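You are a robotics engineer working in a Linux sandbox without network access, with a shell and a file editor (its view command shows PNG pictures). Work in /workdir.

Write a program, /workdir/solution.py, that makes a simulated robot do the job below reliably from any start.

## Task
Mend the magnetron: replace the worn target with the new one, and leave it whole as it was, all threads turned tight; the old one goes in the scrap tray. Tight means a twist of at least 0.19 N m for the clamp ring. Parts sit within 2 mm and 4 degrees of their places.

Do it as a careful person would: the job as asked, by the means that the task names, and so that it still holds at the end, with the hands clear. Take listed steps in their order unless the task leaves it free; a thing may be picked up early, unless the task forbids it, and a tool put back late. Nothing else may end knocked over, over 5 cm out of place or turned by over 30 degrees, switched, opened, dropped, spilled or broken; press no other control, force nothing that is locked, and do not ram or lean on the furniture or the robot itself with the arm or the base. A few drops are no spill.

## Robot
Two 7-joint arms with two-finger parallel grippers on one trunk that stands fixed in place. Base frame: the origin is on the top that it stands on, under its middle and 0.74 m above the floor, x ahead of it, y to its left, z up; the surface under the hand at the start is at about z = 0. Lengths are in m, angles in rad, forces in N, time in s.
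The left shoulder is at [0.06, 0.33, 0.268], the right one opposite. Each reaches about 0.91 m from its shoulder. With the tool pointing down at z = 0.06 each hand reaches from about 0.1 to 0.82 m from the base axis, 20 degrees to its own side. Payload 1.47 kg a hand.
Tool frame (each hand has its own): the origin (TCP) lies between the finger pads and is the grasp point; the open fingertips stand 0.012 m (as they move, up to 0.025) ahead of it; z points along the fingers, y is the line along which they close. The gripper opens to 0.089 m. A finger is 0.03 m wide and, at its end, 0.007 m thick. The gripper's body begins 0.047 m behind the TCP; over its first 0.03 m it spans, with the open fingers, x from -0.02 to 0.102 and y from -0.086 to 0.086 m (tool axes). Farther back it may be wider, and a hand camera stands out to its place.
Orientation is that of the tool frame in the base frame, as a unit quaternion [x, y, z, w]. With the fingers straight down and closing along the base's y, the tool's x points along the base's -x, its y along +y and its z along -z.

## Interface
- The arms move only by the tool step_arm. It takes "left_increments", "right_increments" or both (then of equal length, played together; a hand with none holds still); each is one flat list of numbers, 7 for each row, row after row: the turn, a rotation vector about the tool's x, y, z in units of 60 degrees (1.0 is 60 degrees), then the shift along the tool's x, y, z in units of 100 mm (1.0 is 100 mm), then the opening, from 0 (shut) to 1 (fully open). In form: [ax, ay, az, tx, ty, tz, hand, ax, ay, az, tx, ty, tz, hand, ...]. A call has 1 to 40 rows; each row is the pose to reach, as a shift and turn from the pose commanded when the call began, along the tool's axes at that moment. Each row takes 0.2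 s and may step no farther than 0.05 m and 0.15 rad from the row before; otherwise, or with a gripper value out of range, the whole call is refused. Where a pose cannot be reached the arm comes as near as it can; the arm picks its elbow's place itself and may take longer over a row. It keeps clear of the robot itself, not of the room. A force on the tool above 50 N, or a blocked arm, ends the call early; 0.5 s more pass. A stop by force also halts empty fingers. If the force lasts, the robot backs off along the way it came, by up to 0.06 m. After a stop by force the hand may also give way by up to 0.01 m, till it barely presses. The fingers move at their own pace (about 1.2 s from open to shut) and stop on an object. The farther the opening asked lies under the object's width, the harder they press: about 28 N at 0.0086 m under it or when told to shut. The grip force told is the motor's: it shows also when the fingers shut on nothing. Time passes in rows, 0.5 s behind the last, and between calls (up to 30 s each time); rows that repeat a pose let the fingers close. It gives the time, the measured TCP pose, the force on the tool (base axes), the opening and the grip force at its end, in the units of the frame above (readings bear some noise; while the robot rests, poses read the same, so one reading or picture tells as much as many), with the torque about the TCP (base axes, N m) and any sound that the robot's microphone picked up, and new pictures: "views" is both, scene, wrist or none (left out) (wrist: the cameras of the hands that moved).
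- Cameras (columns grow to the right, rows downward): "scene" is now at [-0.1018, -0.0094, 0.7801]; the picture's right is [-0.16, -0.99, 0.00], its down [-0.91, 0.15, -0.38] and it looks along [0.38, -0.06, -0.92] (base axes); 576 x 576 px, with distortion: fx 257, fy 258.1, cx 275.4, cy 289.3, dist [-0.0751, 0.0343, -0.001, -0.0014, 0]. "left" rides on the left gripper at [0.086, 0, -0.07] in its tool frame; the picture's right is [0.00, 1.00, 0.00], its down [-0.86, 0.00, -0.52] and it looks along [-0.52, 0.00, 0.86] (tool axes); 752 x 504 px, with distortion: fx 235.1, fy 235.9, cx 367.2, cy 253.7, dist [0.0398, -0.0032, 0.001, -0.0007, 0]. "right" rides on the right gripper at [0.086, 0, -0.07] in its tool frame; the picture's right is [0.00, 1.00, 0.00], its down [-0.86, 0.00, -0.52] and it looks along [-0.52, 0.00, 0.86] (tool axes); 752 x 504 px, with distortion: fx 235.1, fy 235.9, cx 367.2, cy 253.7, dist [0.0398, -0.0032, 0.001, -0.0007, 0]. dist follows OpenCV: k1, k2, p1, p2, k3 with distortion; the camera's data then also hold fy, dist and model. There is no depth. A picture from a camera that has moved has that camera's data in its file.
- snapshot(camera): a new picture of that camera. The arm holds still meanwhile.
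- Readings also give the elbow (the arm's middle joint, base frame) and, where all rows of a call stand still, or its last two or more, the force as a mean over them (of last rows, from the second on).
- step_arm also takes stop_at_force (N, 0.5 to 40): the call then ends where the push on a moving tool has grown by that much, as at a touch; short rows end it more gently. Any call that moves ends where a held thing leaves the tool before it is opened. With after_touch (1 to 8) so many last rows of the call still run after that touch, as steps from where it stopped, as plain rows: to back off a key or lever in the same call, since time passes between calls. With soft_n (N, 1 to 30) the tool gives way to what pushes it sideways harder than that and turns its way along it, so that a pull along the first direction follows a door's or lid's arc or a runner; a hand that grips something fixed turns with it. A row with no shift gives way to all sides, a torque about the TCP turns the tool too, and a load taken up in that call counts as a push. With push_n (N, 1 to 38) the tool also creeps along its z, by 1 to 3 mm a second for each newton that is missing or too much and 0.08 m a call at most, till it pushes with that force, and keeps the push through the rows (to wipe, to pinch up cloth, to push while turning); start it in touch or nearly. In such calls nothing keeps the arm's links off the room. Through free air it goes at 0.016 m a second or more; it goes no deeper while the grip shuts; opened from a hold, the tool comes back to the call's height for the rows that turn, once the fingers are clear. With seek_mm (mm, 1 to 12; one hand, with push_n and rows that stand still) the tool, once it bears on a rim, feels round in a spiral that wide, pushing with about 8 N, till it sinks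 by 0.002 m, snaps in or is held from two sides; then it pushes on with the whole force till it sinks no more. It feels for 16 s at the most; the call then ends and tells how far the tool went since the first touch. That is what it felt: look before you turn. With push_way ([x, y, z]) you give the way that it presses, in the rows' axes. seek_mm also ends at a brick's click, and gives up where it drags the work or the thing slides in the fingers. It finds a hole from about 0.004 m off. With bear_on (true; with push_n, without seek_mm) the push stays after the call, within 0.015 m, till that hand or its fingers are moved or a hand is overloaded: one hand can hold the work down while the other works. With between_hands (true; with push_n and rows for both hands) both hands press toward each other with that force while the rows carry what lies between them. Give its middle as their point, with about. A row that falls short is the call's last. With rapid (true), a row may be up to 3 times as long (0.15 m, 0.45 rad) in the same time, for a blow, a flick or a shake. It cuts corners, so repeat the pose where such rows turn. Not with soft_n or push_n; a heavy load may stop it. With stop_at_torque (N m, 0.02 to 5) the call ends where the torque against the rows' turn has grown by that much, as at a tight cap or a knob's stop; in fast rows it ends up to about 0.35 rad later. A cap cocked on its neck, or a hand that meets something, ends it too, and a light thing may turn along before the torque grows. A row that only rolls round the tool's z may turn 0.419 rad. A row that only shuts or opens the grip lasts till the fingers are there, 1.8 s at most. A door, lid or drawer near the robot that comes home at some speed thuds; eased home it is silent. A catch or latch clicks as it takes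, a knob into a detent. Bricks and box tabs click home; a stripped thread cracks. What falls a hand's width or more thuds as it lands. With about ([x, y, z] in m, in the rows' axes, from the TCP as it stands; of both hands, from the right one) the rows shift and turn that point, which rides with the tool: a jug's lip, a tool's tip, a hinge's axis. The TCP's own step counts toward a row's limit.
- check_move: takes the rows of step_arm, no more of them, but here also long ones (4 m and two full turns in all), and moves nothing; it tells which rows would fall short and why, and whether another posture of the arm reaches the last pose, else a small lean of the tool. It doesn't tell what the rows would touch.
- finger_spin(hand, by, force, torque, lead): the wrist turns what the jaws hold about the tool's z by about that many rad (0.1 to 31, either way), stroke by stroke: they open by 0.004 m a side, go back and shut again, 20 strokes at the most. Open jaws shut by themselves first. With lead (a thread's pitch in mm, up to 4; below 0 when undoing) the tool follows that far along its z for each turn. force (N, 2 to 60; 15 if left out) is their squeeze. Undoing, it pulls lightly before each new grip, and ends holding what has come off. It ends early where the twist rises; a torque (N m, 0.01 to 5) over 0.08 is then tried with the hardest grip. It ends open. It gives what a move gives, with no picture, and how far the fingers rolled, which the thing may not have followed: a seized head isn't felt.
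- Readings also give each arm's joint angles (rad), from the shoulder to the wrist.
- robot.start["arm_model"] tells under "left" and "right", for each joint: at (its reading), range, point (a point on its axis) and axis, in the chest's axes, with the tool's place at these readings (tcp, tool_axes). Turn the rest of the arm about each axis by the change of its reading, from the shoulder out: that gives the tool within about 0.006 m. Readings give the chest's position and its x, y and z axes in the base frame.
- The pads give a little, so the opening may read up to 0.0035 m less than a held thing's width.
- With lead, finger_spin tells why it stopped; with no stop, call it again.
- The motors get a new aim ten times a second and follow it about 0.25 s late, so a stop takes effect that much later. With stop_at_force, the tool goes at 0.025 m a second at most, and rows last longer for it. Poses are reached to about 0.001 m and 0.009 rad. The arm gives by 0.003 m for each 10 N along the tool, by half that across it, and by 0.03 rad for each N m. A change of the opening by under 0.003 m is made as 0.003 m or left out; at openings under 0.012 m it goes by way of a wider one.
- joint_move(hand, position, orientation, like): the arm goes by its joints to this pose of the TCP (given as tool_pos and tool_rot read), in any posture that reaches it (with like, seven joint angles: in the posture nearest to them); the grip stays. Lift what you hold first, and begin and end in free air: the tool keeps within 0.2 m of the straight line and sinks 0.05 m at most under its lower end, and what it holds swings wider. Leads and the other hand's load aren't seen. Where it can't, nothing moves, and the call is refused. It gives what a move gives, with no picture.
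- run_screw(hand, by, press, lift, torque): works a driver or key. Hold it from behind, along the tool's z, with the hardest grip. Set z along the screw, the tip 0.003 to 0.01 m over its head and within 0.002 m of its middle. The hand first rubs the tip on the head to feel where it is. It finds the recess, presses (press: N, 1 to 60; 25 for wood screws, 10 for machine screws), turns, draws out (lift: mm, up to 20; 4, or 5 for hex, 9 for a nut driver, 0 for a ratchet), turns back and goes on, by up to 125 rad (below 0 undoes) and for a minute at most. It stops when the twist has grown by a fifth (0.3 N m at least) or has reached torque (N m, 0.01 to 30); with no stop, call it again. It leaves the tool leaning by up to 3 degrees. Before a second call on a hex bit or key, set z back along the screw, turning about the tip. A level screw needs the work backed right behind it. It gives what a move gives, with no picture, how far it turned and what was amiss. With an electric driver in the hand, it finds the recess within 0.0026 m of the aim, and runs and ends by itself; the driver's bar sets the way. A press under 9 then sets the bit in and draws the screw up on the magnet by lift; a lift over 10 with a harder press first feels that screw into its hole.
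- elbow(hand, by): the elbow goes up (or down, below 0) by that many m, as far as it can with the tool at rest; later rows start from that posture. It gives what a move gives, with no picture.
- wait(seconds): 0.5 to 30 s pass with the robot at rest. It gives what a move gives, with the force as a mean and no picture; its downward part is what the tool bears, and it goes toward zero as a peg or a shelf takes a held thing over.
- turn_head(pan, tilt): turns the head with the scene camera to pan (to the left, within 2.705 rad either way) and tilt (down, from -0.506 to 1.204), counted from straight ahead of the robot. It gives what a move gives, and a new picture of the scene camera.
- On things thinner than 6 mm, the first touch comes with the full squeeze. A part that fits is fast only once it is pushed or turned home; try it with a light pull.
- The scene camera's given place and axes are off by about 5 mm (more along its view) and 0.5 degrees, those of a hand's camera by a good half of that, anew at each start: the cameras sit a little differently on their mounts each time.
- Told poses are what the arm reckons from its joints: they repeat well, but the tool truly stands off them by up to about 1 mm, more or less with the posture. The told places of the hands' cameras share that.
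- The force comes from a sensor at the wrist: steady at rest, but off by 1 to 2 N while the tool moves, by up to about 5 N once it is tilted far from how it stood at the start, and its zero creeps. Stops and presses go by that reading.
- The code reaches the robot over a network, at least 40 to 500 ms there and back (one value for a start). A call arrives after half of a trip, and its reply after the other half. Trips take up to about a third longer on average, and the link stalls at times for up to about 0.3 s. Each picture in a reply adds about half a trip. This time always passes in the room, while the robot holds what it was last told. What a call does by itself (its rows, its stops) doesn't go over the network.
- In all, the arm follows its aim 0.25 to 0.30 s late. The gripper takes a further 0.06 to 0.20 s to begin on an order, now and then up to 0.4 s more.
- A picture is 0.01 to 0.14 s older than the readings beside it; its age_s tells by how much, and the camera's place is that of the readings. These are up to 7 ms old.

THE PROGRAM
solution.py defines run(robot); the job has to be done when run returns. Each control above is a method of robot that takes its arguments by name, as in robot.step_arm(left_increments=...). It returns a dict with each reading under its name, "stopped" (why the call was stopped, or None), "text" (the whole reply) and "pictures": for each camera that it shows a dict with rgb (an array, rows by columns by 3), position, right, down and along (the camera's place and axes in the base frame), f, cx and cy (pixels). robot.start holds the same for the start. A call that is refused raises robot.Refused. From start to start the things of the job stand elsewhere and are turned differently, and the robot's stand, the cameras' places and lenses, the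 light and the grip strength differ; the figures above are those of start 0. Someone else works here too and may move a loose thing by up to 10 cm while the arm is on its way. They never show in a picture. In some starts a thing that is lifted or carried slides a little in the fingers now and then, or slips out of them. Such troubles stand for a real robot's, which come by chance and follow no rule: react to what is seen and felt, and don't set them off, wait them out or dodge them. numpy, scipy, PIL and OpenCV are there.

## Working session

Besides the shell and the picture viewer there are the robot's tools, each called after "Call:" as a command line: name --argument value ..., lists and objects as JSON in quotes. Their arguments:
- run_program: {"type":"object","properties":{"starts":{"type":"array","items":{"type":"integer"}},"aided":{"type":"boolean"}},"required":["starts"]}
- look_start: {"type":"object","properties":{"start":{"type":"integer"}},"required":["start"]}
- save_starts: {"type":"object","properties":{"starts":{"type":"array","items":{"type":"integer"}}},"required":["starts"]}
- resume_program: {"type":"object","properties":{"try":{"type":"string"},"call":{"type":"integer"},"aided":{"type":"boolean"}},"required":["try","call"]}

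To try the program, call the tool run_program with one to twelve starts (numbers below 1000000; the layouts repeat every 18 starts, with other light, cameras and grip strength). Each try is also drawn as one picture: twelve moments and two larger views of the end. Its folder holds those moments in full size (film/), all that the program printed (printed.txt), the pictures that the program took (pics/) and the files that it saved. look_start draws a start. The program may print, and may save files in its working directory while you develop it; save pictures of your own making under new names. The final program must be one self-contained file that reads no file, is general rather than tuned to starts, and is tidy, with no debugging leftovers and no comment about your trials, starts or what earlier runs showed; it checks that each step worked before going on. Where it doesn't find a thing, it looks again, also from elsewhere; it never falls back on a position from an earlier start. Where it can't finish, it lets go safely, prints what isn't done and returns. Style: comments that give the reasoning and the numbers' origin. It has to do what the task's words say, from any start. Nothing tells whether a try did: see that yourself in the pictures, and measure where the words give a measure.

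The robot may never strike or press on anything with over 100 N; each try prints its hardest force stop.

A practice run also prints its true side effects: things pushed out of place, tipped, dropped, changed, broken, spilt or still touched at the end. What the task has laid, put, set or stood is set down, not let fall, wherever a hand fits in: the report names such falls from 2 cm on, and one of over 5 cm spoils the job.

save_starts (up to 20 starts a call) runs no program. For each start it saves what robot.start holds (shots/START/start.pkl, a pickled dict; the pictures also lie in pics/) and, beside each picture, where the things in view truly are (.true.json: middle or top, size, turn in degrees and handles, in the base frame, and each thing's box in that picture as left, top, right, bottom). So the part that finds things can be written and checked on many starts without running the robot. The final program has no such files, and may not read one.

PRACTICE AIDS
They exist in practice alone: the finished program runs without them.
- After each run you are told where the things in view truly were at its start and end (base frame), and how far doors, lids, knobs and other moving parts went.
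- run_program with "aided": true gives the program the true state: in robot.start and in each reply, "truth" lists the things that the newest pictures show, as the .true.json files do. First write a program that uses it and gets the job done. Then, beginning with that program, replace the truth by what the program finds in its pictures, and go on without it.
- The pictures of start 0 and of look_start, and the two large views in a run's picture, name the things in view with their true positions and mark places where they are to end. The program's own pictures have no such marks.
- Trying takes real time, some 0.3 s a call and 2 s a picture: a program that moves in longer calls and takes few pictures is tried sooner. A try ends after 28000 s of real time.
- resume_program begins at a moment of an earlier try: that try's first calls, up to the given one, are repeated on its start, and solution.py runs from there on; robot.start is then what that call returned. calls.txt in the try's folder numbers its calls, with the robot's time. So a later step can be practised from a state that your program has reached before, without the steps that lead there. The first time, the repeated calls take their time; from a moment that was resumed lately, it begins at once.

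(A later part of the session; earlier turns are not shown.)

View /tmp/m2.png

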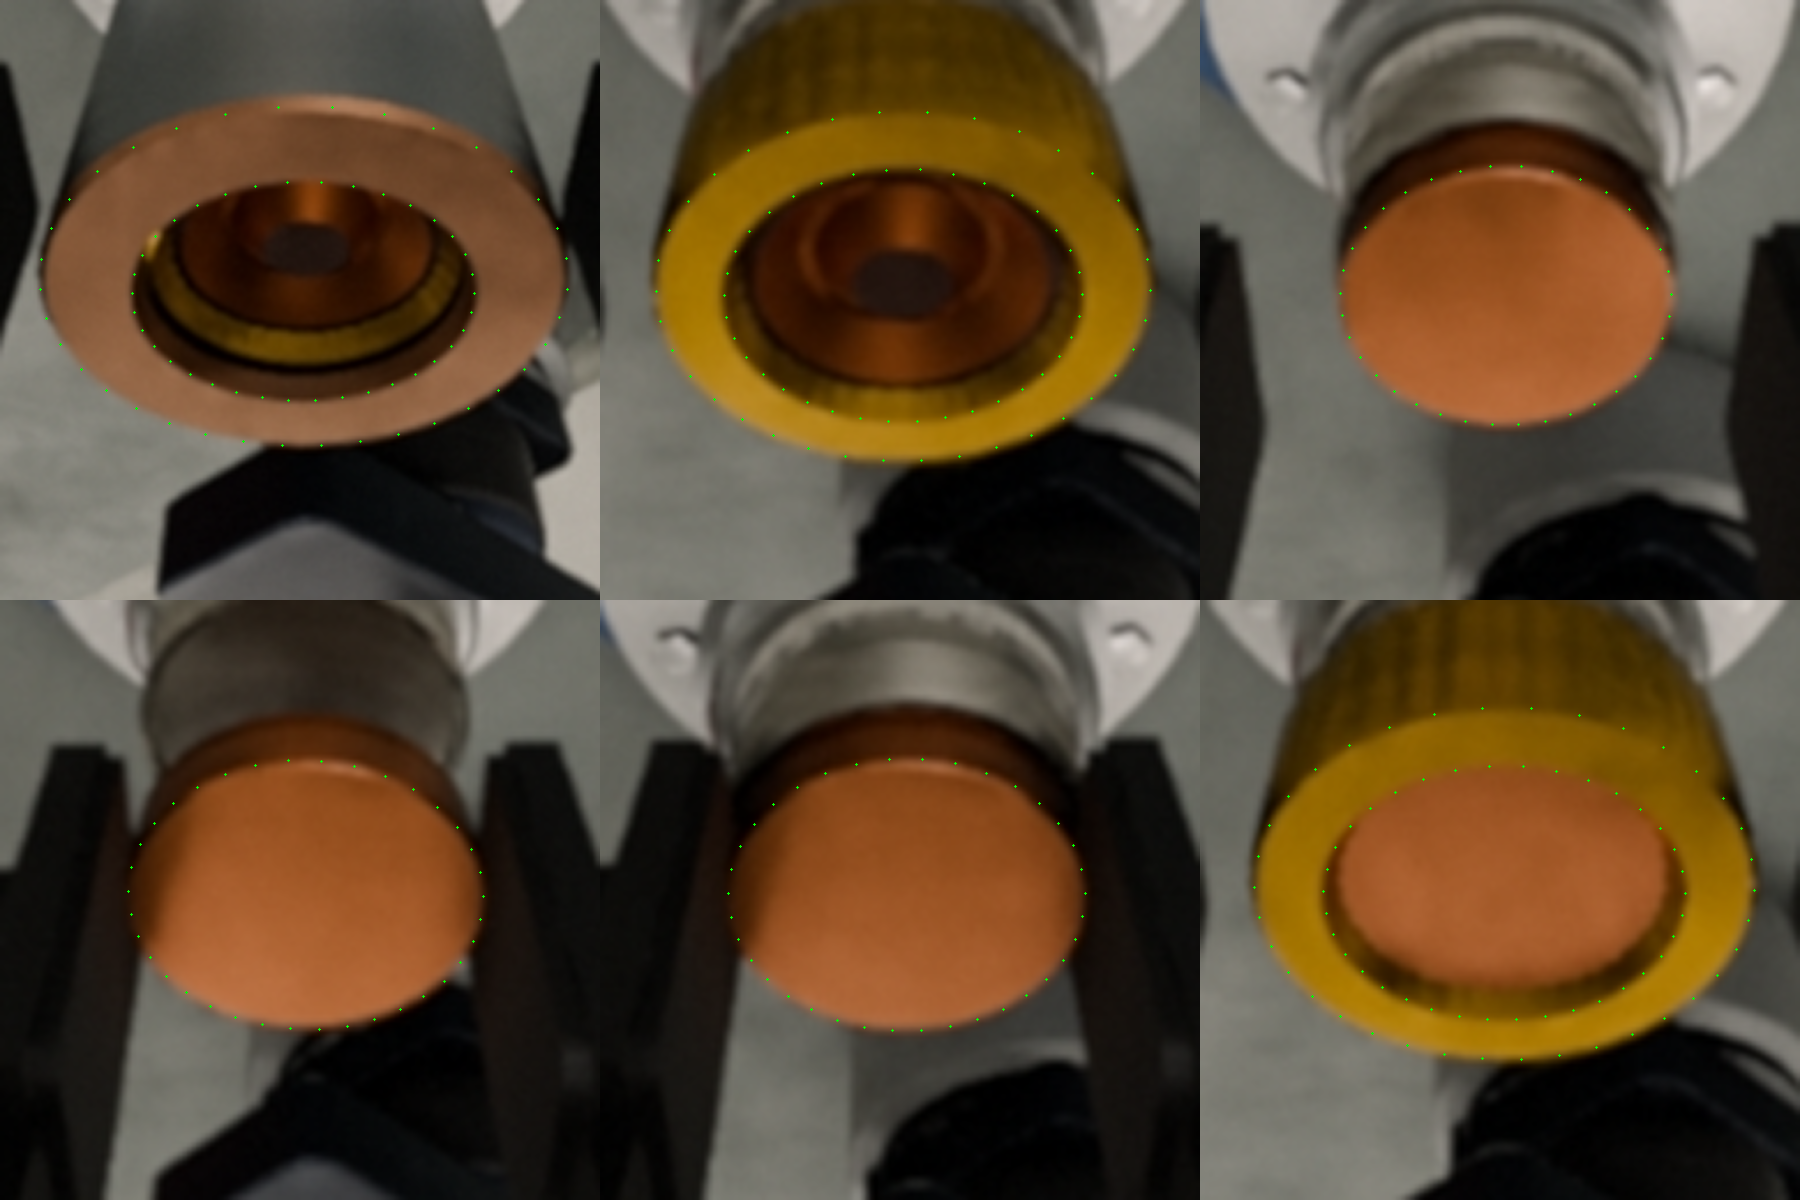

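```bash
cd /workdir && ls dev runs | head -80 && wc -l dev/p*.py && cat dev/build.py dev/ed.py dev/sum.sh dev/dbg.py
```

```text
dev:
base.py
build.py
crops.py
dbg.py
e1.py
e10.py
e2.py
e3.py
e4.py
e5.py
e6.py
e7.py
e8.py
e9.py
ed.py
kin0.py
mont.py
off.py
p0_head.py
p1_view.py
p2_find.py
p3_arm.py
p4_job.py
sum.sh

runs:
002_start0
003_start0
004_start0
005_start0
006_start0
007_start0
008_start0
009_start0
009_start1
009_start10
009_start2
009_start20
009_start21
009_start22
009_start23
010_start1
011_start10
012_start0
013_start0
013_start1
014_start0
014_start1
015_start1
015_start2
   91 dev/p0_head.py
   74 dev/p1_view.py
  147 dev/p2_find.py
  286 dev/p3_arm.py
  538 dev/p4_job.py
 1136 total
import sys,re
parts=[open('/workdir/dev/%s.py'%n).read() for n in ('p0_head','p1_view','p2_find','p3_arm','p4_job')]
if len(sys.argv)>1 and sys.argv[1]=='final':
    s=''.join(l for l in ''.join(parts).splitlines(True) if not l.rstrip().endswith('#DBG'))
else:
    s=parts[0]+open('/workdir/dev/dbg.py').read()+''.join(parts[1:])
compile(s,'solution.py','exec')
open('/workdir/solution.py','w').write(s)
def sub(f,a,b,n=1):
    s=open(f).read(); assert a in s,(f,a); open(f,'w').write(s.replace(a,b) if n==0 else s.replace(a,b,n))
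def block(f,start,end,new):
    s=open(f).read(); a=s.index(start); b=s.index(end,a+1) if end else len(s); open(f,'w').write(s[:a]+new+s[b:])
p0,p1,p2,p3,p4=['/workdir/dev/%s.py'%n for n in ('p0_head','p1_view','p2_find','p3_arm','p4_job')]
#!/bin/bash
for d in "$@"; do echo "#### $d"; grep -v '^      ' $d/log.txt | grep -v '^   candidate\|^left_\|^right_\|^chest\|^head\|^clock' | sed 's/np.float64//g; s/array//g' | cut -c1-${W:-230}; done
np.set_printoptions(precision=4, suppress=True, linewidth=250)
_log = open('log.txt', 'w'); _truth = {}; _calls = [0]
def log(*a): print(*a, file=_log, flush=True)
def mm(v): return (np.asarray(v)*1000).round(1)
_names = {'shield': 'ground shield', 'ring': 'clamp ring'}
def true(part=None):
    if part is None: return [true(n) for n in ('ground shield', 'clamp ring', 'worn target', 'new target')]
    n = getattr(part, 'name', part); t = _truth.get(_names.get(n, n))
    return t and 'TRUE@%d %s %s yaw %s tilt %s' % (t['call'], n, t['centre'], t['yaw'], t.get('tilt'))
def debug(robot):
    def wrap(name):
        f = getattr(robot, name)
        def g(*a, **k):
            r = f(*a, **k); _calls[0] += 1
            for t in r.get('truth', []): _truth[t['name']] = dict(t, call=_calls[0])
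            if name in ('snapshot', 'turn_head'): log('      #%d' % _calls[0], name, k)
            return r
        setattr(robot, name, g)
    for n in ('step_arm', 'snapshot', 'check_move', 'joint_move', 'turn_head', 'wait'): wrap(n)
def show(s, r, opt):
    extra = [l[:230] for l in r['text'].split('\n') if not l.startswith(('left_', 'right_', 'chest', 'head', 'clock', 'left joints', 'right joints', 'truth'))]
    A = s.tool.axes
    log('      #%d t=%.1f' % (_calls[0], r['clock']), s.side[0], mm(s.tool.place), 'e', mm(s.tool.place-s.pose[:3]), 'yaw %.0f' % np.degrees(np.arctan2(A[0, 1], -A[1, 1])), 'tilt', np.degrees(A[:2, 2]).round(1), 'F', s.force, 'Tz', s.twist, 'op', s.opening, r[s.side+'_gripper_force'], opt or '', *extra)
```

```bash
cd /workdir && cat dev/p0_head.py dev/p1_view.py dev/p2_find.py
```

```text
"""Replaces the worn sputter target of a magnetron.

The leaflet on the bench gives the build: a target lies in the cathode's pocket, a clamp ring is
screwed over it, and a ground shield is pushed on till it clicks. So the shield is pulled off, the
ring unscrewed, the targets swapped, and all is put back in reverse.

The arm farther from the magnetron does the fine work, as it has room to turn its wrist there. The
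other arm stays turned away and comes out only to carry a target to or from a place that the first
can't reach. Lengths are in m, angles in rad, forces in N, all in the base frame.
"""
from collections import namedtuple
from dataclasses import dataclass

import cv2
import numpy as np
from scipy.optimize import least_squares
from scipy.spatial.transform import Rotation

UP = np.array([0.0, 0.0, 1.0])
Frame = namedtuple("Frame", "place axes")


class Trouble(Exception):
    """A step didn't work."""


class Lost(Trouble):
    """The part is not in the fingers, or not where it was thought to be."""

    def __init__(self, part, how):
        super().__init__("the %s %s" % (part.name, how))
        self.part = part


@dataclass(eq=False)
class Part:
    """One of the four round parts. Its place is the middle of its upper face."""
    name: str
    radius: float
    hole: float       # radius of the opening in its upper face; 0 for a disc
    height: float
    tips: float       # how far above its underside the fingertips end when they grip it
    seat: float       # height of its upper face on the magnetron
    hues: tuple       # of its upper face, in degrees
    colour: float     # least saturation of that face
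    light: tuple      # brightness of that face, as a multiple of the bench's
    place: np.ndarray = None
    mounted: bool = True


def make_parts():
    """Sizes and colours as measured on the parts.

    The pocket is 2 mm deep, so the fingertips stay 3.5 mm above a target's underside. Fresh copper
    mirrors the lamps and may look nearly white; the worn target is tarnished dark.
    """
    return (Part("shield", 0.029, 0.019, 0.050, 0.020, 0.135, (8, 36), 0.12, (0.5, 9)),
            Part("ring", 0.0245, 0.0178, 0.018, 0.003, 0.130, (31, 62), 0.25, (0.3, 9)),
            Part("worn target", 0.019, 0.0, 0.010, 0.0035, 0.128, (0, 36), 0.25, (0, 1.25)),
            Part("new target", 0.019, 0.0, 0.010, 0.0035, 0.128, (2, 40), 0.05, (0.9, 9),
                 mounted=False))


def turn(vector):
    return cv2.Rodrigues(np.asarray(vector, float))[0]


def heading(angle):
    return np.array([np.cos(angle), np.sin(angle), 0.0])


def apart(a, b):
    """Distance as seen from above."""
    return np.linalg.norm(np.asarray(a)[..., :2] - np.asarray(b)[..., :2], axis=-1)


def level(point, z):
    return np.array([point[0], point[1], z])


def circle(count):
    return np.array([heading(a) for a in np.linspace(0, 2 * np.pi, count, endpoint=False)])


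def square(half, step):
    """A level grid of offsets, as rows by columns by 3."""
    ticks = np.arange(-round(half / step), round(half / step) + 1) * step
    x, y = np.meshgrid(ticks, ticks, indexing="ij")
    return np.stack([x, y, 0 * x], -1)


# ---------------------------------------------------------------- seeing

def told_camera(picture):
    return Frame(np.array(picture["position"], float),
                 np.array([picture["right"], picture["down"], picture["along"]], float).T)


class View:
    """One picture with its camera: maps between pixels and the base frame."""

    def __init__(self, picture, camera=None):
        self.place, self.axes = camera or told_camera(picture)
        self.lens = np.array([[picture["f"], 0, picture["cx"]],
                              [0, picture.get("fy", picture["f"]), picture["cy"]], [0, 0, 1.0]])
        self.dist = np.array(picture.get("dist", np.zeros(5)), float)
        # Bench, wall and floor are all grey, so the median colour is the camera's cast.
        rgb = cv2.GaussianBlur(np.asarray(picture["rgb"], np.float32) / 255, (0, 0), 0.7)
        lit = rgb[(rgb.min(2) > 0.2) & (rgb.max(2) < 0.95) & (rgb.min(2) > 0.7 * rgb.max(2))]
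        if len(lit):
            rgb = rgb / np.median(lit / lit[:, 1:2], axis=0).astype(np.float32)
        self.lab = cv2.cvtColor(np.clip(rgb, 0, 1), cv2.COLOR_RGB2Lab)
        self.hue, self.colour, value = cv2.split(cv2.cvtColor(rgb, cv2.COLOR_RGB2HSV))
        # Brightness is counted against the bench, the commonest grey in front of the robot.
        bench = square(0.2, 0.01) * [0.6, 2.0, 0] + [0.24, 0.0, 0.0]
        seen = self.sample(np.dstack([value, self.colour]), bench).reshape(-1, 2)
        greys = seen[(seen[:, 1] < 0.15) & (seen[:, 0] > 0.15), 0]
        self.light = value / (np.percentile(greys, 40) if len(greys) > 30 else np.median(value))

    def pixels(self, points):
        """Pixels of base-frame points; what lies behind the lens falls far off the picture."""
        local = (np.asarray(points) - self.place) @ self.axes
        depth = np.maximum(local[..., 2], 1e-3)
        x, y = np.clip(local[..., 0] / depth, -2, 2), np.clip(local[..., 1] / depth, -2, 2)
        k1, k2, p1, p2, k3 = self.dist
        r2 = x * x + y * y
        gain = 1 + r2 * (k1 + r2 * (k2 + r2 * k3))
        u = x * gain + 2 * p1 * x * y + p2 * (r2 + 2 * x * x)
        v = y * gain + p1 * (r2 + 2 * y * y) + 2 * p2 * x * y
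        uv = np.stack([u * self.lens[0, 0] + self.lens[0, 2], v * self.lens[1, 1] + self.lens[1, 2]], -1)
        return np.where(local[..., 2:] > 1e-3, uv, -1e4)

    def sights(self, pixels):
        """Directions of pixels in the camera's axes."""
        flat = cv2.undistortPoints(np.array(pixels, float).reshape(-1, 1, 2), self.lens, self.dist)
        return np.c_[flat.reshape(-1, 2), np.ones(len(flat))]

    def at_height(self, pixels, z):
        """Where the pixels' rays meet the level z."""
        rays = self.sights(pixels) @ self.axes.T
        return self.place + rays * ((z - self.place[2]) / np.minimum(rays[:, 2], -1e-3))[:, None]

    def sample(self, image, points):
        """Values of an image of this view at base-frame points; NaN outside of it."""
        uv = self.pixels(points)
        flat = uv.reshape(-1, 2).astype(np.float32)
        grid = np.resize(flat, (-(-len(flat) // 1024), 1024, 2))
        values = cv2.remap(image, grid, None, cv2.INTER_LINEAR, borderValue=(np.nan,) * 4)
        return values.reshape((-1,) + image.shape[2:])[:len(flat)].reshape(uv.shape[:-1] + image.shape[2:])

    def looks_like(self, part):
        """Mask of the pixels that have the colour of the part's upper face."""
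        return np.float32((self.hue >= part.hues[0]) & (self.hue <= part.hues[1])
                          & (self.colour > part.colour)
                          & (self.light > part.light[0]) & (self.light < part.light[1]))

    def bench(self):
        """Mask of bare bench, shaded or lit."""
        return np.float32((self.colour < 0.2) & (self.light > 0.45) & (self.light < 1.35))

    def grain(self, point):
        """The width of a pixel at that point."""
        return np.linalg.norm(point - self.place) / self.lens[0, 0]


def best_box(view, image, middle, reach, z, angles, kernel):
    """Slides and turns a kernel (cells of 4 mm) over the picture, flattened onto the level z."""
    best = (-np.inf, None, None)
    for angle in angles:
        cells = level(middle, z) + square(reach, 0.004) @ turn(angle * UP).T
        flat = np.nan_to_num(view.sample(image, cells))
        score = cv2.filter2D(flat, -1, kernel, borderType=cv2.BORDER_CONSTANT)
        at = np.unravel_index(np.argmax(score), score.shape)
        if score[at] > best[0]:
            best = (float(score[at]), level(cells[at], 0.0), angle)
    return best


def see_tray(view, near, reach):
    """Score, middle and heading of the red 100 x 130 mm tray. What hides it counts as neither."""
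    red = ((view.hue > 335) | (view.hue < 9)) & (view.colour > 0.45)
    return best_box(view, np.float32(red) - view.bench(), near, reach + 0.08, 0.016,
                    np.radians(np.arange(-90, 90, 10)), np.full((25, 33), 1 / (25 * 33), np.float32))


def see_leaflet(view):
    """Score, middle and heading of the leaflet's foot: 420 mm of white with bench before it.

    Bench beside its ends tells it from the foot of the wall.
    """
    kernel = np.zeros((13, 125), np.float32)
    kernel[7:10, 10:-10] = 1 / (3 * 105)
    kernel[:5, 10:-10] = -1 / (5 * 105)
    kernel[5:9, :7] = kernel[5:9, -7:] = -0.5 / (4 * 14)
    white = np.float32((view.light > 1.35) & (view.colour < 0.3))
    score, foot, angle = best_box(view, white - view.bench(), [0.3, 0.0], 0.64, 0.0,
                                  np.radians(np.arange(-44, 45, 2)), kernel)
    return score / 2.5, foot, angle


def face_axes(axis):
    across = np.cross([0.0, 1.0, 0.0], axis)
    across /= np.linalg.norm(across)
    return np.array([across, np.cross(axis, across), axis])


def rims(view, part, place, axis, count, whole=False):
    """The part's edges in this view, as (radius, depth under the upper face, directions).

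    A disc's side has the colour of its face. Where that side shows under 5 pixels wide, its lower
    edge stands in for the upper one; the whole outline has that lower edge all along.
    """
    ways = circle(count) @ face_axes(axis)
    if part.hole:
        return [(part.radius, 0.0, ways), (part.hole, 0.0, ways)]
    sight = (view.place - place) / np.linalg.norm(view.place - place)
    side = part.height * (ways @ sight) / view.grain(place)
    upper = (side <= 0) | (side > 5)
    found = [(part.radius, 0.0, ways[upper]), (part.radius, part.height, ways[side > 0 if whole else ~upper])]
    return [rim for rim in found if len(rim[2])]


def match_face(view, part, near, reach, heights):
    """Slides the part's upper face over the picture; gives the best score and its place.

    The score is the edge along the whole outline, times the share of the face in the part's colour.
    """
    mask, inner = view.looks_like(part), part.hole or 0.4 * part.radius
    face = np.concatenate([circle(32) * (inner + f * (part.radius - inner)) for f in (0.35, 0.7)])
    best = (0.0, near)
    for z in heights:
        middle = view.place + (near - view.place) * (z - view.place[2]) / (near[2] - view.place[2])
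        grain = view.grain(middle)
        places = middle + square(reach, max(0.9 * grain, reach / 14)).reshape(-1, 1, 3)
        gap = max(1.3 * grain, reach / 14)
        steps = np.hstack([view.sample(view.lab, places - depth * UP + ways * (radius + gap))
                           - view.sample(view.lab, places - depth * UP + ways * (radius - gap))
                           for radius, depth, ways in rims(view, part, middle, UP, 32, whole=True)])
        # The root makes a faint but whole outline count for more than a sharp piece of one.
        edges = np.sqrt(np.minimum(np.linalg.norm(np.nan_to_num(steps), axis=-1), 30) / 30)
        score = edges.mean(1) * np.nan_to_num(view.sample(mask, places + face)).mean(1)
        if score.max() > best[0]:
            best = (float(score.max()), places[np.argmax(score), 0])
    return best


def candidates(view, part, z):
    """(score, place) for each patch of the part's colour over the bench, taken to lie at height z."""
    mask = np.uint8((view.looks_like(part) > 0) & (view.colour > 0.14))
    count, _, stats, middles = cv2.connectedComponentsWithStats(mask)
    found = []
    for k in range(1, count):
        place = view.at_height([middles[k]], z)[0]
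        share = stats[k, cv2.CC_STAT_AREA] * view.grain(place) ** 2 / (np.pi * part.radius ** 2)
        if 0.12 < share < 8 and -0.15 < place[0] < 0.65 and abs(place[1]) < 0.85:
            found.append(match_face(view, part, place, part.radius, [z]))
    return found


def trace(view, middle, radius, ways, window):
    """Sights of the strongest edges within so many pixels of a circle."""
    offsets = np.arange(-window, window + 0.01, 0.25) * view.grain(middle)
    profile = view.sample(view.lab, middle + ways[:, None] * (radius + offsets)[:, None])
    edge = np.linalg.norm(np.nan_to_num(profile[:, 4:] - profile[:, :-4]), axis=-1)
    points = []
    for way, strength in zip(ways, edge):
        k = np.argmax(strength)
        if 0 < k < len(strength) - 1 and strength[k] > 1.5:
            before, peak, after = strength[k - 1:k + 2]
            shift = 0.5 * (before - after) / min(before - 2 * peak + after, -1e-6)
            points.append(middle + way * (radius + offsets[k + 2] + shift * (offsets[1] - offsets[0])))
    return view.sights(view.pixels(points)) if points else np.zeros((0, 3))


def tilted(x):
    """The face's normal from the two slopes in a fit's unknowns."""
    return np.r_[x[3:5], 1.0] / np.sqrt(1 + x[3] ** 2 + x[4] ** 2)


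def misses(view, edges, x):
    """How far traced edges lie from the part's circles, in units of their 0.4 pixel scatter."""
    axis, rows = tilted(x), []
    for radius, depth, sights in edges:
        middle, rays = x[:3] - depth * axis, sights @ view.axes.T
        hits = view.place + rays * ((middle - view.place) @ axis / (rays @ axis))[:, None]
        rows.append((np.linalg.norm(hits - middle, axis=1) - radius) / (0.4 * view.grain(middle)))
    return np.concatenate(rows)


Fit = namedtuple("Fit", "place axis share")


def fit_face(view, part, start, height=None):
    """Fits the part to its outline. Its radius gives the distance, unless its height is known.

    The share tells how much of the outline lies on the fit.
    """
    def residuals(x):
        # Weak pulls towards the level first guess steady what the outline leaves open.
        known = [] if height is None else [(x[2] - height) / 1e-5]
        return np.r_[misses(view, edges, x), x[3:] / 0.1, (x[:3] - start) / 0.02, known]

    x = np.r_[start, 0.0, 0.0]
    for window in (4.0, 3.0, 2.5):
        circles = rims(view, part, x[:3], tilted(x), 72)
        edges = [(radius, depth, trace(view, x[:3] - depth * tilted(x), radius, ways, window))
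                 for radius, depth, ways in circles]
        x = least_squares(residuals, x, loss="cauchy", x_scale=0.01).x
    share = np.sum(np.abs(misses(view, edges, x)) < 2) / sum(len(ways) for _, _, ways in circles)
    return Fit(x[:3], tilted(x), share)
```

```bash
cd /workdir && cat dev/p3_arm.py
```

```text
# ---------------------------------------------------------------- moving
# A pose is [x, y, z, yaw, lean]: the TCP, the side on which the hand camera stands, and how far
# the fingers are swung away from that side. Poses are blended number by number.

OPEN = 0.0887     # the widest opening
TRAVEL = 0.21     # TCP height at which a held shield clears the magnetron by 30 mm
HOVER = 0.06      # the hand looks at a spot from this far above its pose there
CAMERA = np.array([0.086, 0.0, -0.07])            # its place in the tool frame
READY = [0.0, -0.5, 0.0, 1.9, 0.0, 1.74, 0.0]     # hand high before its shoulder, wrist mid-range
FOLDING = [-1.1, -0.3, 0.0, 1.9, 0.0, 1.54, 0.0]
FOLDED = [-2.18, 0.2, 0.0, 1.5, 0.0, 1.44, 0.0]   # turned out and back, clear of the other arm


def tool_axes(yaw, lean):
    return np.array([heading(yaw), heading(yaw - np.pi / 2), -UP]).T @ turn([0.0, -lean, 0.0])


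def raised(pose, by):
    return pose + [0, 0, by, 0, 0]


def blend(poses, step):
    """Rows from the first pose through the others, within the limit of 0.15 rad a row."""
    rows = []
    for a, b in zip(poses, poses[1:]):
        count = max(np.linalg.norm((b - a)[:3]) / step, np.linalg.norm((b - a)[3:]) / 0.13, 1)
        rows += list(np.linspace(a, b, int(np.ceil(count)) + 1)[1:])
    return rows


def fingertips(opening):
    """How far the fingertips stand ahead of the TCP, as felt on the bench: they swing as they shut."""
    return np.interp(opening, [0, 0.02, 0.038, 0.049, 0.058, 0.07, OPEN],
                     [0.0252, 0.0258, 0.025, 0.0235, 0.0221, 0.0195, 0.013])


def hold_on(part, lean):
    """The place of a well gripped part in the tool frame.

    Leaning fingers dip a corner, 15 mm from their middle; it stays 1.5 mm above the underside.
    """
    tips = max(part.tips, 0.0015 + 0.015 * abs(np.sin(lean)))
    return fingertips(2 * part.radius) * UP + tool_axes(0, lean).T @ UP * (part.height - tips)


def pose_for(place, yaw, lean, hold):
    """The pose that brings a point of the tool frame to that place."""
    return np.r_[place - tool_axes(yaw, lean) @ hold, yaw, lean]


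class Arm:
    """One arm. Rows count from the commanded pose, which is not told, so it is kept as the aim."""

    def __init__(self, robot, side):
        self.robot, self.side = robot, side
        self.model = robot.start["arm_model"][side]
        self.chest = Frame(np.array(robot.start["chest position"]), np.array(robot.start["chest axes"]).T)
        self.base = level(self.chest.place + self.chest.axes @ self.model["point"][0], 0.0)
        self.held = None    # the part in the fingers
        self.hold = None    # its place in the tool frame
        self.read(robot.start)
        self.take_aim()
        self.jaws = min(self.opening, OPEN)
        self.camera_axes = self.tool.axes.T @ told_camera(robot.start["pictures"][side]).axes
        self.bias = {}      # how far off the camera sees each part, in the tool frame

    def read(self, reply):
        self.tool = Frame(np.array(reply[self.side + "_tool_pos"]),
                          Rotation.from_quat(reply[self.side + "_tool_rot"]).as_matrix())
        self.force = np.array(reply[self.side + "_force"])
        self.twist = reply[self.side + "_torque"][2]
        self.opening = reply[self.side + "_opening"]
        self.text, self.pictures = reply["text"], reply.get("pictures")

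    def take_aim(self):
        """Takes the measured pose for the commanded one."""
        axes, self.aim = self.tool.axes, self.tool
        self.pose = np.r_[self.tool.place, np.arctan2(axes[0, 1], -axes[1, 1]), -np.arcsin(axes[2, 0])]

    def increments(self, poses):
        rows = [np.r_[Rotation.from_matrix(self.aim.axes.T @ tool_axes(*pose[3:])).as_rotvec() / np.radians(60),
                      self.aim.axes.T @ (pose[:3] - self.aim.place) / 0.1, self.jaws / OPEN] for pose in poses]
        return {self.side + "_increments": np.concatenate(rows).tolist()}

    def reaches(self, poses):
        text = self.robot.check_move(**self.increments(poses))["text"]
        log("      check", np.round(poses[-1], 3), text[:200].replace("\n", " "))  #DBG
        return "every row is in reach" in text

    def command(self, pose):
        self.pose, self.aim = pose, Frame(pose[:3], tool_axes(*pose[3:]))

    def move(self, *poses, step=0.04, still=0, **options):
        """Goes through the poses and stays for some rows; tells whether it was stopped."""
        rows = blend([self.pose, *poses], step) + [poses[-1]] * still
        for first in range(0, len(rows), 40):
            some = rows[first:first + 40]
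            reply = self.robot.step_arm(**self.increments(some), **options)
            self.read(reply)
            stopped = reply["stopped"] or ""
            self.command(some[-1])
            show(self, reply, options)  #DBG
            if "row's line" in stopped:
                line = np.array(blend([rows[0], *some], 0.0002))
                self.command(line[np.argmin(np.linalg.norm(line[:, :3] - self.tool.place, axis=1))])
            elif stopped or "push_n" in options:
                self.take_aim()
            # The pads give by up to 3.5 mm, so a narrower opening means that the part has gone.
            if self.held and ("held thing" in stopped or self.opening < 2 * self.held.radius - 0.005):
                part, self.held = self.held, None
                raise Lost(part, "slipped out of the fingers")
            if "held thing" in stopped:
                # Fingertips that have pressed on something count as having held it.
                return self.move(poses[-1], step=step, **options)
            if stopped:
                return True
        return False

    def travel(self, *poses, **options):
        """A move through free air, which also shows how well the aim is known.

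        The tool stops about 0.4 mm off at random, so small misses are believed only in part.
        """
        stopped = self.move(*poses, **options)
        miss = self.tool.place - poses[-1][:3]
        if stopped or np.linalg.norm(miss) > 0.01:
            self.take_aim()
            raise Trouble("the %s arm didn't get to its place" % self.side)
        tilt = Rotation.from_matrix(self.tool.axes @ self.aim.axes.T).as_rotvec()
        self.aim = Frame(self.aim.place + miss * (0.3 if np.linalg.norm(miss) < 0.0015 else 0.8),
                         turn(0.3 * tilt) @ self.aim.axes)
        return np.linalg.norm(miss)

    def settle(self, pose):
        """Travels to the pose, and again while it misses that by over a millimetre."""
        for _ in range(3):
            if self.travel(pose) < 0.001:
                break

    def touch(self, depth, push=2.0):
        """Sinks by that depth at the most, till it bears with that push; tells whether it does.

        A stop by force leaves the tool barely touching. The arm gives 1 mm for about 2.3 N, so
        steps of 0.7 mm build the push up gently.
        """
        free, lowest = self.force[2], self.pose[2] - depth
        self.move(raised(self.pose, -depth), step=0.001, stop_at_force=3)
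        while self.force[2] - free < push:
            if self.pose[2] < lowest - 0.003:
                return False
            self.move(raised(self.pose, -0.0007), still=1)
        return True

    def spread(self, opening):
        self.jaws, self.held = min(opening, OPEN), None
        self.move(self.pose, still=1)

    def grip(self, part):
        self.jaws = 0.0
        self.move(self.pose, still=2)
        if not -0.004 < self.opening - 2 * part.radius < 0.002:
            raise Lost(part, "is not between the fingers")
        self.held = part

    def look(self, part=None):
        """A picture from the hand, placed by the tool's reading, as that is what the arm steers by."""
        self.move(self.pose, views="wrist")
        place = self.tool.place + self.tool.axes @ (CAMERA - self.bias.get(part, 0.0))
        return View(self.pictures[self.side], Frame(place, self.tool.axes @ self.camera_axes))

    def swing(self, joints):
        """Goes by the joints to a posture; the arm model gives the tool's pose there."""
        turned, shift = np.eye(3), np.zeros(3)
        for angle, at, point, axis in zip(joints, *(self.model[key] for key in ("at", "point", "axis"))):
            pivot, step = turned @ point + shift, turn(turned @ axis * (angle - at))
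            turned, shift = step @ turned, step @ (shift - pivot) + pivot
        place = self.chest.place + self.chest.axes @ (turned @ self.model["tcp"] + shift)
        axes = self.chest.axes @ turned @ np.transpose(self.model["tool_axes"])
        reply = self.robot.joint_move(hand=self.side, position=place.tolist(), like=joints,
                                      orientation=Rotation.from_matrix(axes).as_quat().tolist())
        self.read(reply)
        self.take_aim()
        self.aim = Frame(place, axes)
        show(self, reply, {"swing": reply[self.side + "_joint angles"]})  #DBG
        if np.linalg.norm(self.tool.place - place) > 0.02:
            raise Trouble("the %s arm didn't get to its posture" % self.side)

    def yaws(self, place):
        """Yaws for work at that place, those with the wrist near mid-range first.

        The camera stays on the open side, away from the mast and the arms' bases.
        """
        outward = np.arctan2(*(place - self.base)[1::-1])
        yaws = [yaw for yaw in np.radians(np.arange(-135, 136, 22.5)) if abs(yaw - outward) < 2.5]
        return sorted(yaws, key=lambda yaw: abs(yaw - 0.6 * outward))


# ---------------------------------------------------------------- the bench

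def hand_points(opening, held):
    """The underside of fingers, gripper body and camera in the tool frame, and of what is held."""
    finger = [(0.0, fingertips(opening)), (0.007, fingertips(opening)), (0.015, 0.0), (0.03, -0.02)]
    points = [(x, side * (opening / 2 + out), z)
              for x in (-0.015, 0.0, 0.015) for side in (-1, 1) for out, z in finger]
    points += [(x, y, -0.047) for x in np.linspace(-0.04, 0.102, 7) for y in np.linspace(-0.086, 0.086, 8)]
    if held:
        points += list(circle(8) * held.radius + UP * (fingertips(opening) + held.tips))
    return np.array(points)


class Room:
    """What stands on the bench, as a height over each point."""

    def __init__(self, parts):
        self.parts = parts
        self.cathode = None   # its axis, at the height that the main arm's readings give the bench
        self.rest = None      # middle of the new target's rest
        self.leaflet = None   # frame at the middle of its foot
        self.tray = None      # frame at the middle of its floor

    def seat(self, part):
        return self.cathode + part.seat * UP

    def in_tray(self, place, margin=0.0):
        """Whether a place lies that far inside of the tray's 94 x 124 mm floor."""
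        local = np.abs((place - self.tray.place) @ self.tray.axes)
        return (local[..., 0] < 0.047 - margin) & (local[..., 1] < 0.062 - margin)

    def backdrop(self, points, margin):
        """Height of the leaflet, which rises 265 mm over 150 mm, and of the wall with its pipes."""
        local = (points - self.leaflet.place) @ self.leaflet.axes
        wedge = np.clip(1.75 * (local[..., 0] + margin), 0, 0.275) * (np.abs(local[..., 1]) < 0.21 + margin)
        return np.where(points[..., 0] + margin > 0.53, 1.0, wedge)

    def top(self, points, margin, without=None):
        """Height of whatever stands within the margin of each point, with some room above it."""
        # The magnetron's column, flange, water fittings and foot; the rest's plate; loose parts.
        posts = [(self.cathode, 0.03, 0.142), (self.cathode, 0.056, 0.062), (self.cathode, 0.075, 0.04),
                 (self.cathode, 0.097, 0.014), (self.rest, 0.055, 0.01)]
        posts += [(part.place, part.radius, part.place[2] + 0.008)
                  for part in self.parts if not part.mounted and part is not without]
        rim = self.in_tray(points, -margin - 0.003) & ~self.in_tray(points, margin)
        heights = [height * (apart(points, middle) < radius + margin) for middle, radius, height in posts]
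        return np.max(heights + [0.028 * rim, self.backdrop(points, margin)], axis=0)

    def clear(self, poses, opening, held=None, without=None, margin=0.01):
        """Whether the hand keeps that margin from everything in these poses."""
        hand = hand_points(opening, held)
        points = np.array([pose[:3] + hand @ tool_axes(*pose[3:]).T for pose in poses])
        top = self.top(points, margin, without or held)
        return bool(np.all((top == 0) | (points[..., 2] > top)))

    def way(self, start, goal, opening, held):
        """Waypoints to a goal, or None. Long ways bow out to x = 0.26, round mast and bases."""
        if apart(start, goal) < 0.08 and self.clear(blend([start, goal], 0.01), opening, held):
            return [goal]
        middle = np.maximum((start + goal) / 2, [0.26, -np.inf, TRAVEL, -np.inf, -np.inf])
        legs = []
        for end in (start, goal):
            above = raised(end, max(TRAVEL - end[2], 0.0))
            # The end itself isn't judged: the hand may have to get out of a tight place.
            options = [leg for leg in ([], [above]) if self.clear(blend([(leg or [end])[0], middle], 0.01), opening, held)]
            if not options:
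                return None
            legs.append(options[0])
        return legs[0] + [middle] + legs[1] + [goal]

    def free_spots(self, part, arms, near):
        """Places on the bare bench for a part, roomy ones near the given place first.

        They lie where each of the arms works upright at ease: 0.23 to 0.62 m from its base.
        """
        spots = (square(0.5, 0.02) + [0.3, 0.0, part.height]).reshape(-1, 3)
        spots = spots[(spots[:, 0] > 0.19) & (spots[:, 0] < 0.41)]
        for arm in arms:
            spots = spots[(apart(spots, arm.base) > 0.23) & (apart(spots, arm.base) < 0.62)]
        margins = part.radius + np.array([0.015, 0.03, 0.045, 0.06, 0.075])
        space = np.sum([self.top(spots, margin, part) == 0 for margin in margins], axis=0)
        order = np.argsort(apart(spots, near) - 0.08 * space)
        chosen = []
        for spot in spots[order][space[order] > 0]:
            if len(chosen) < 5 and all(apart(spot, other) > 0.05 for other in chosen):
                chosen.append(spot)
        return chosen
```

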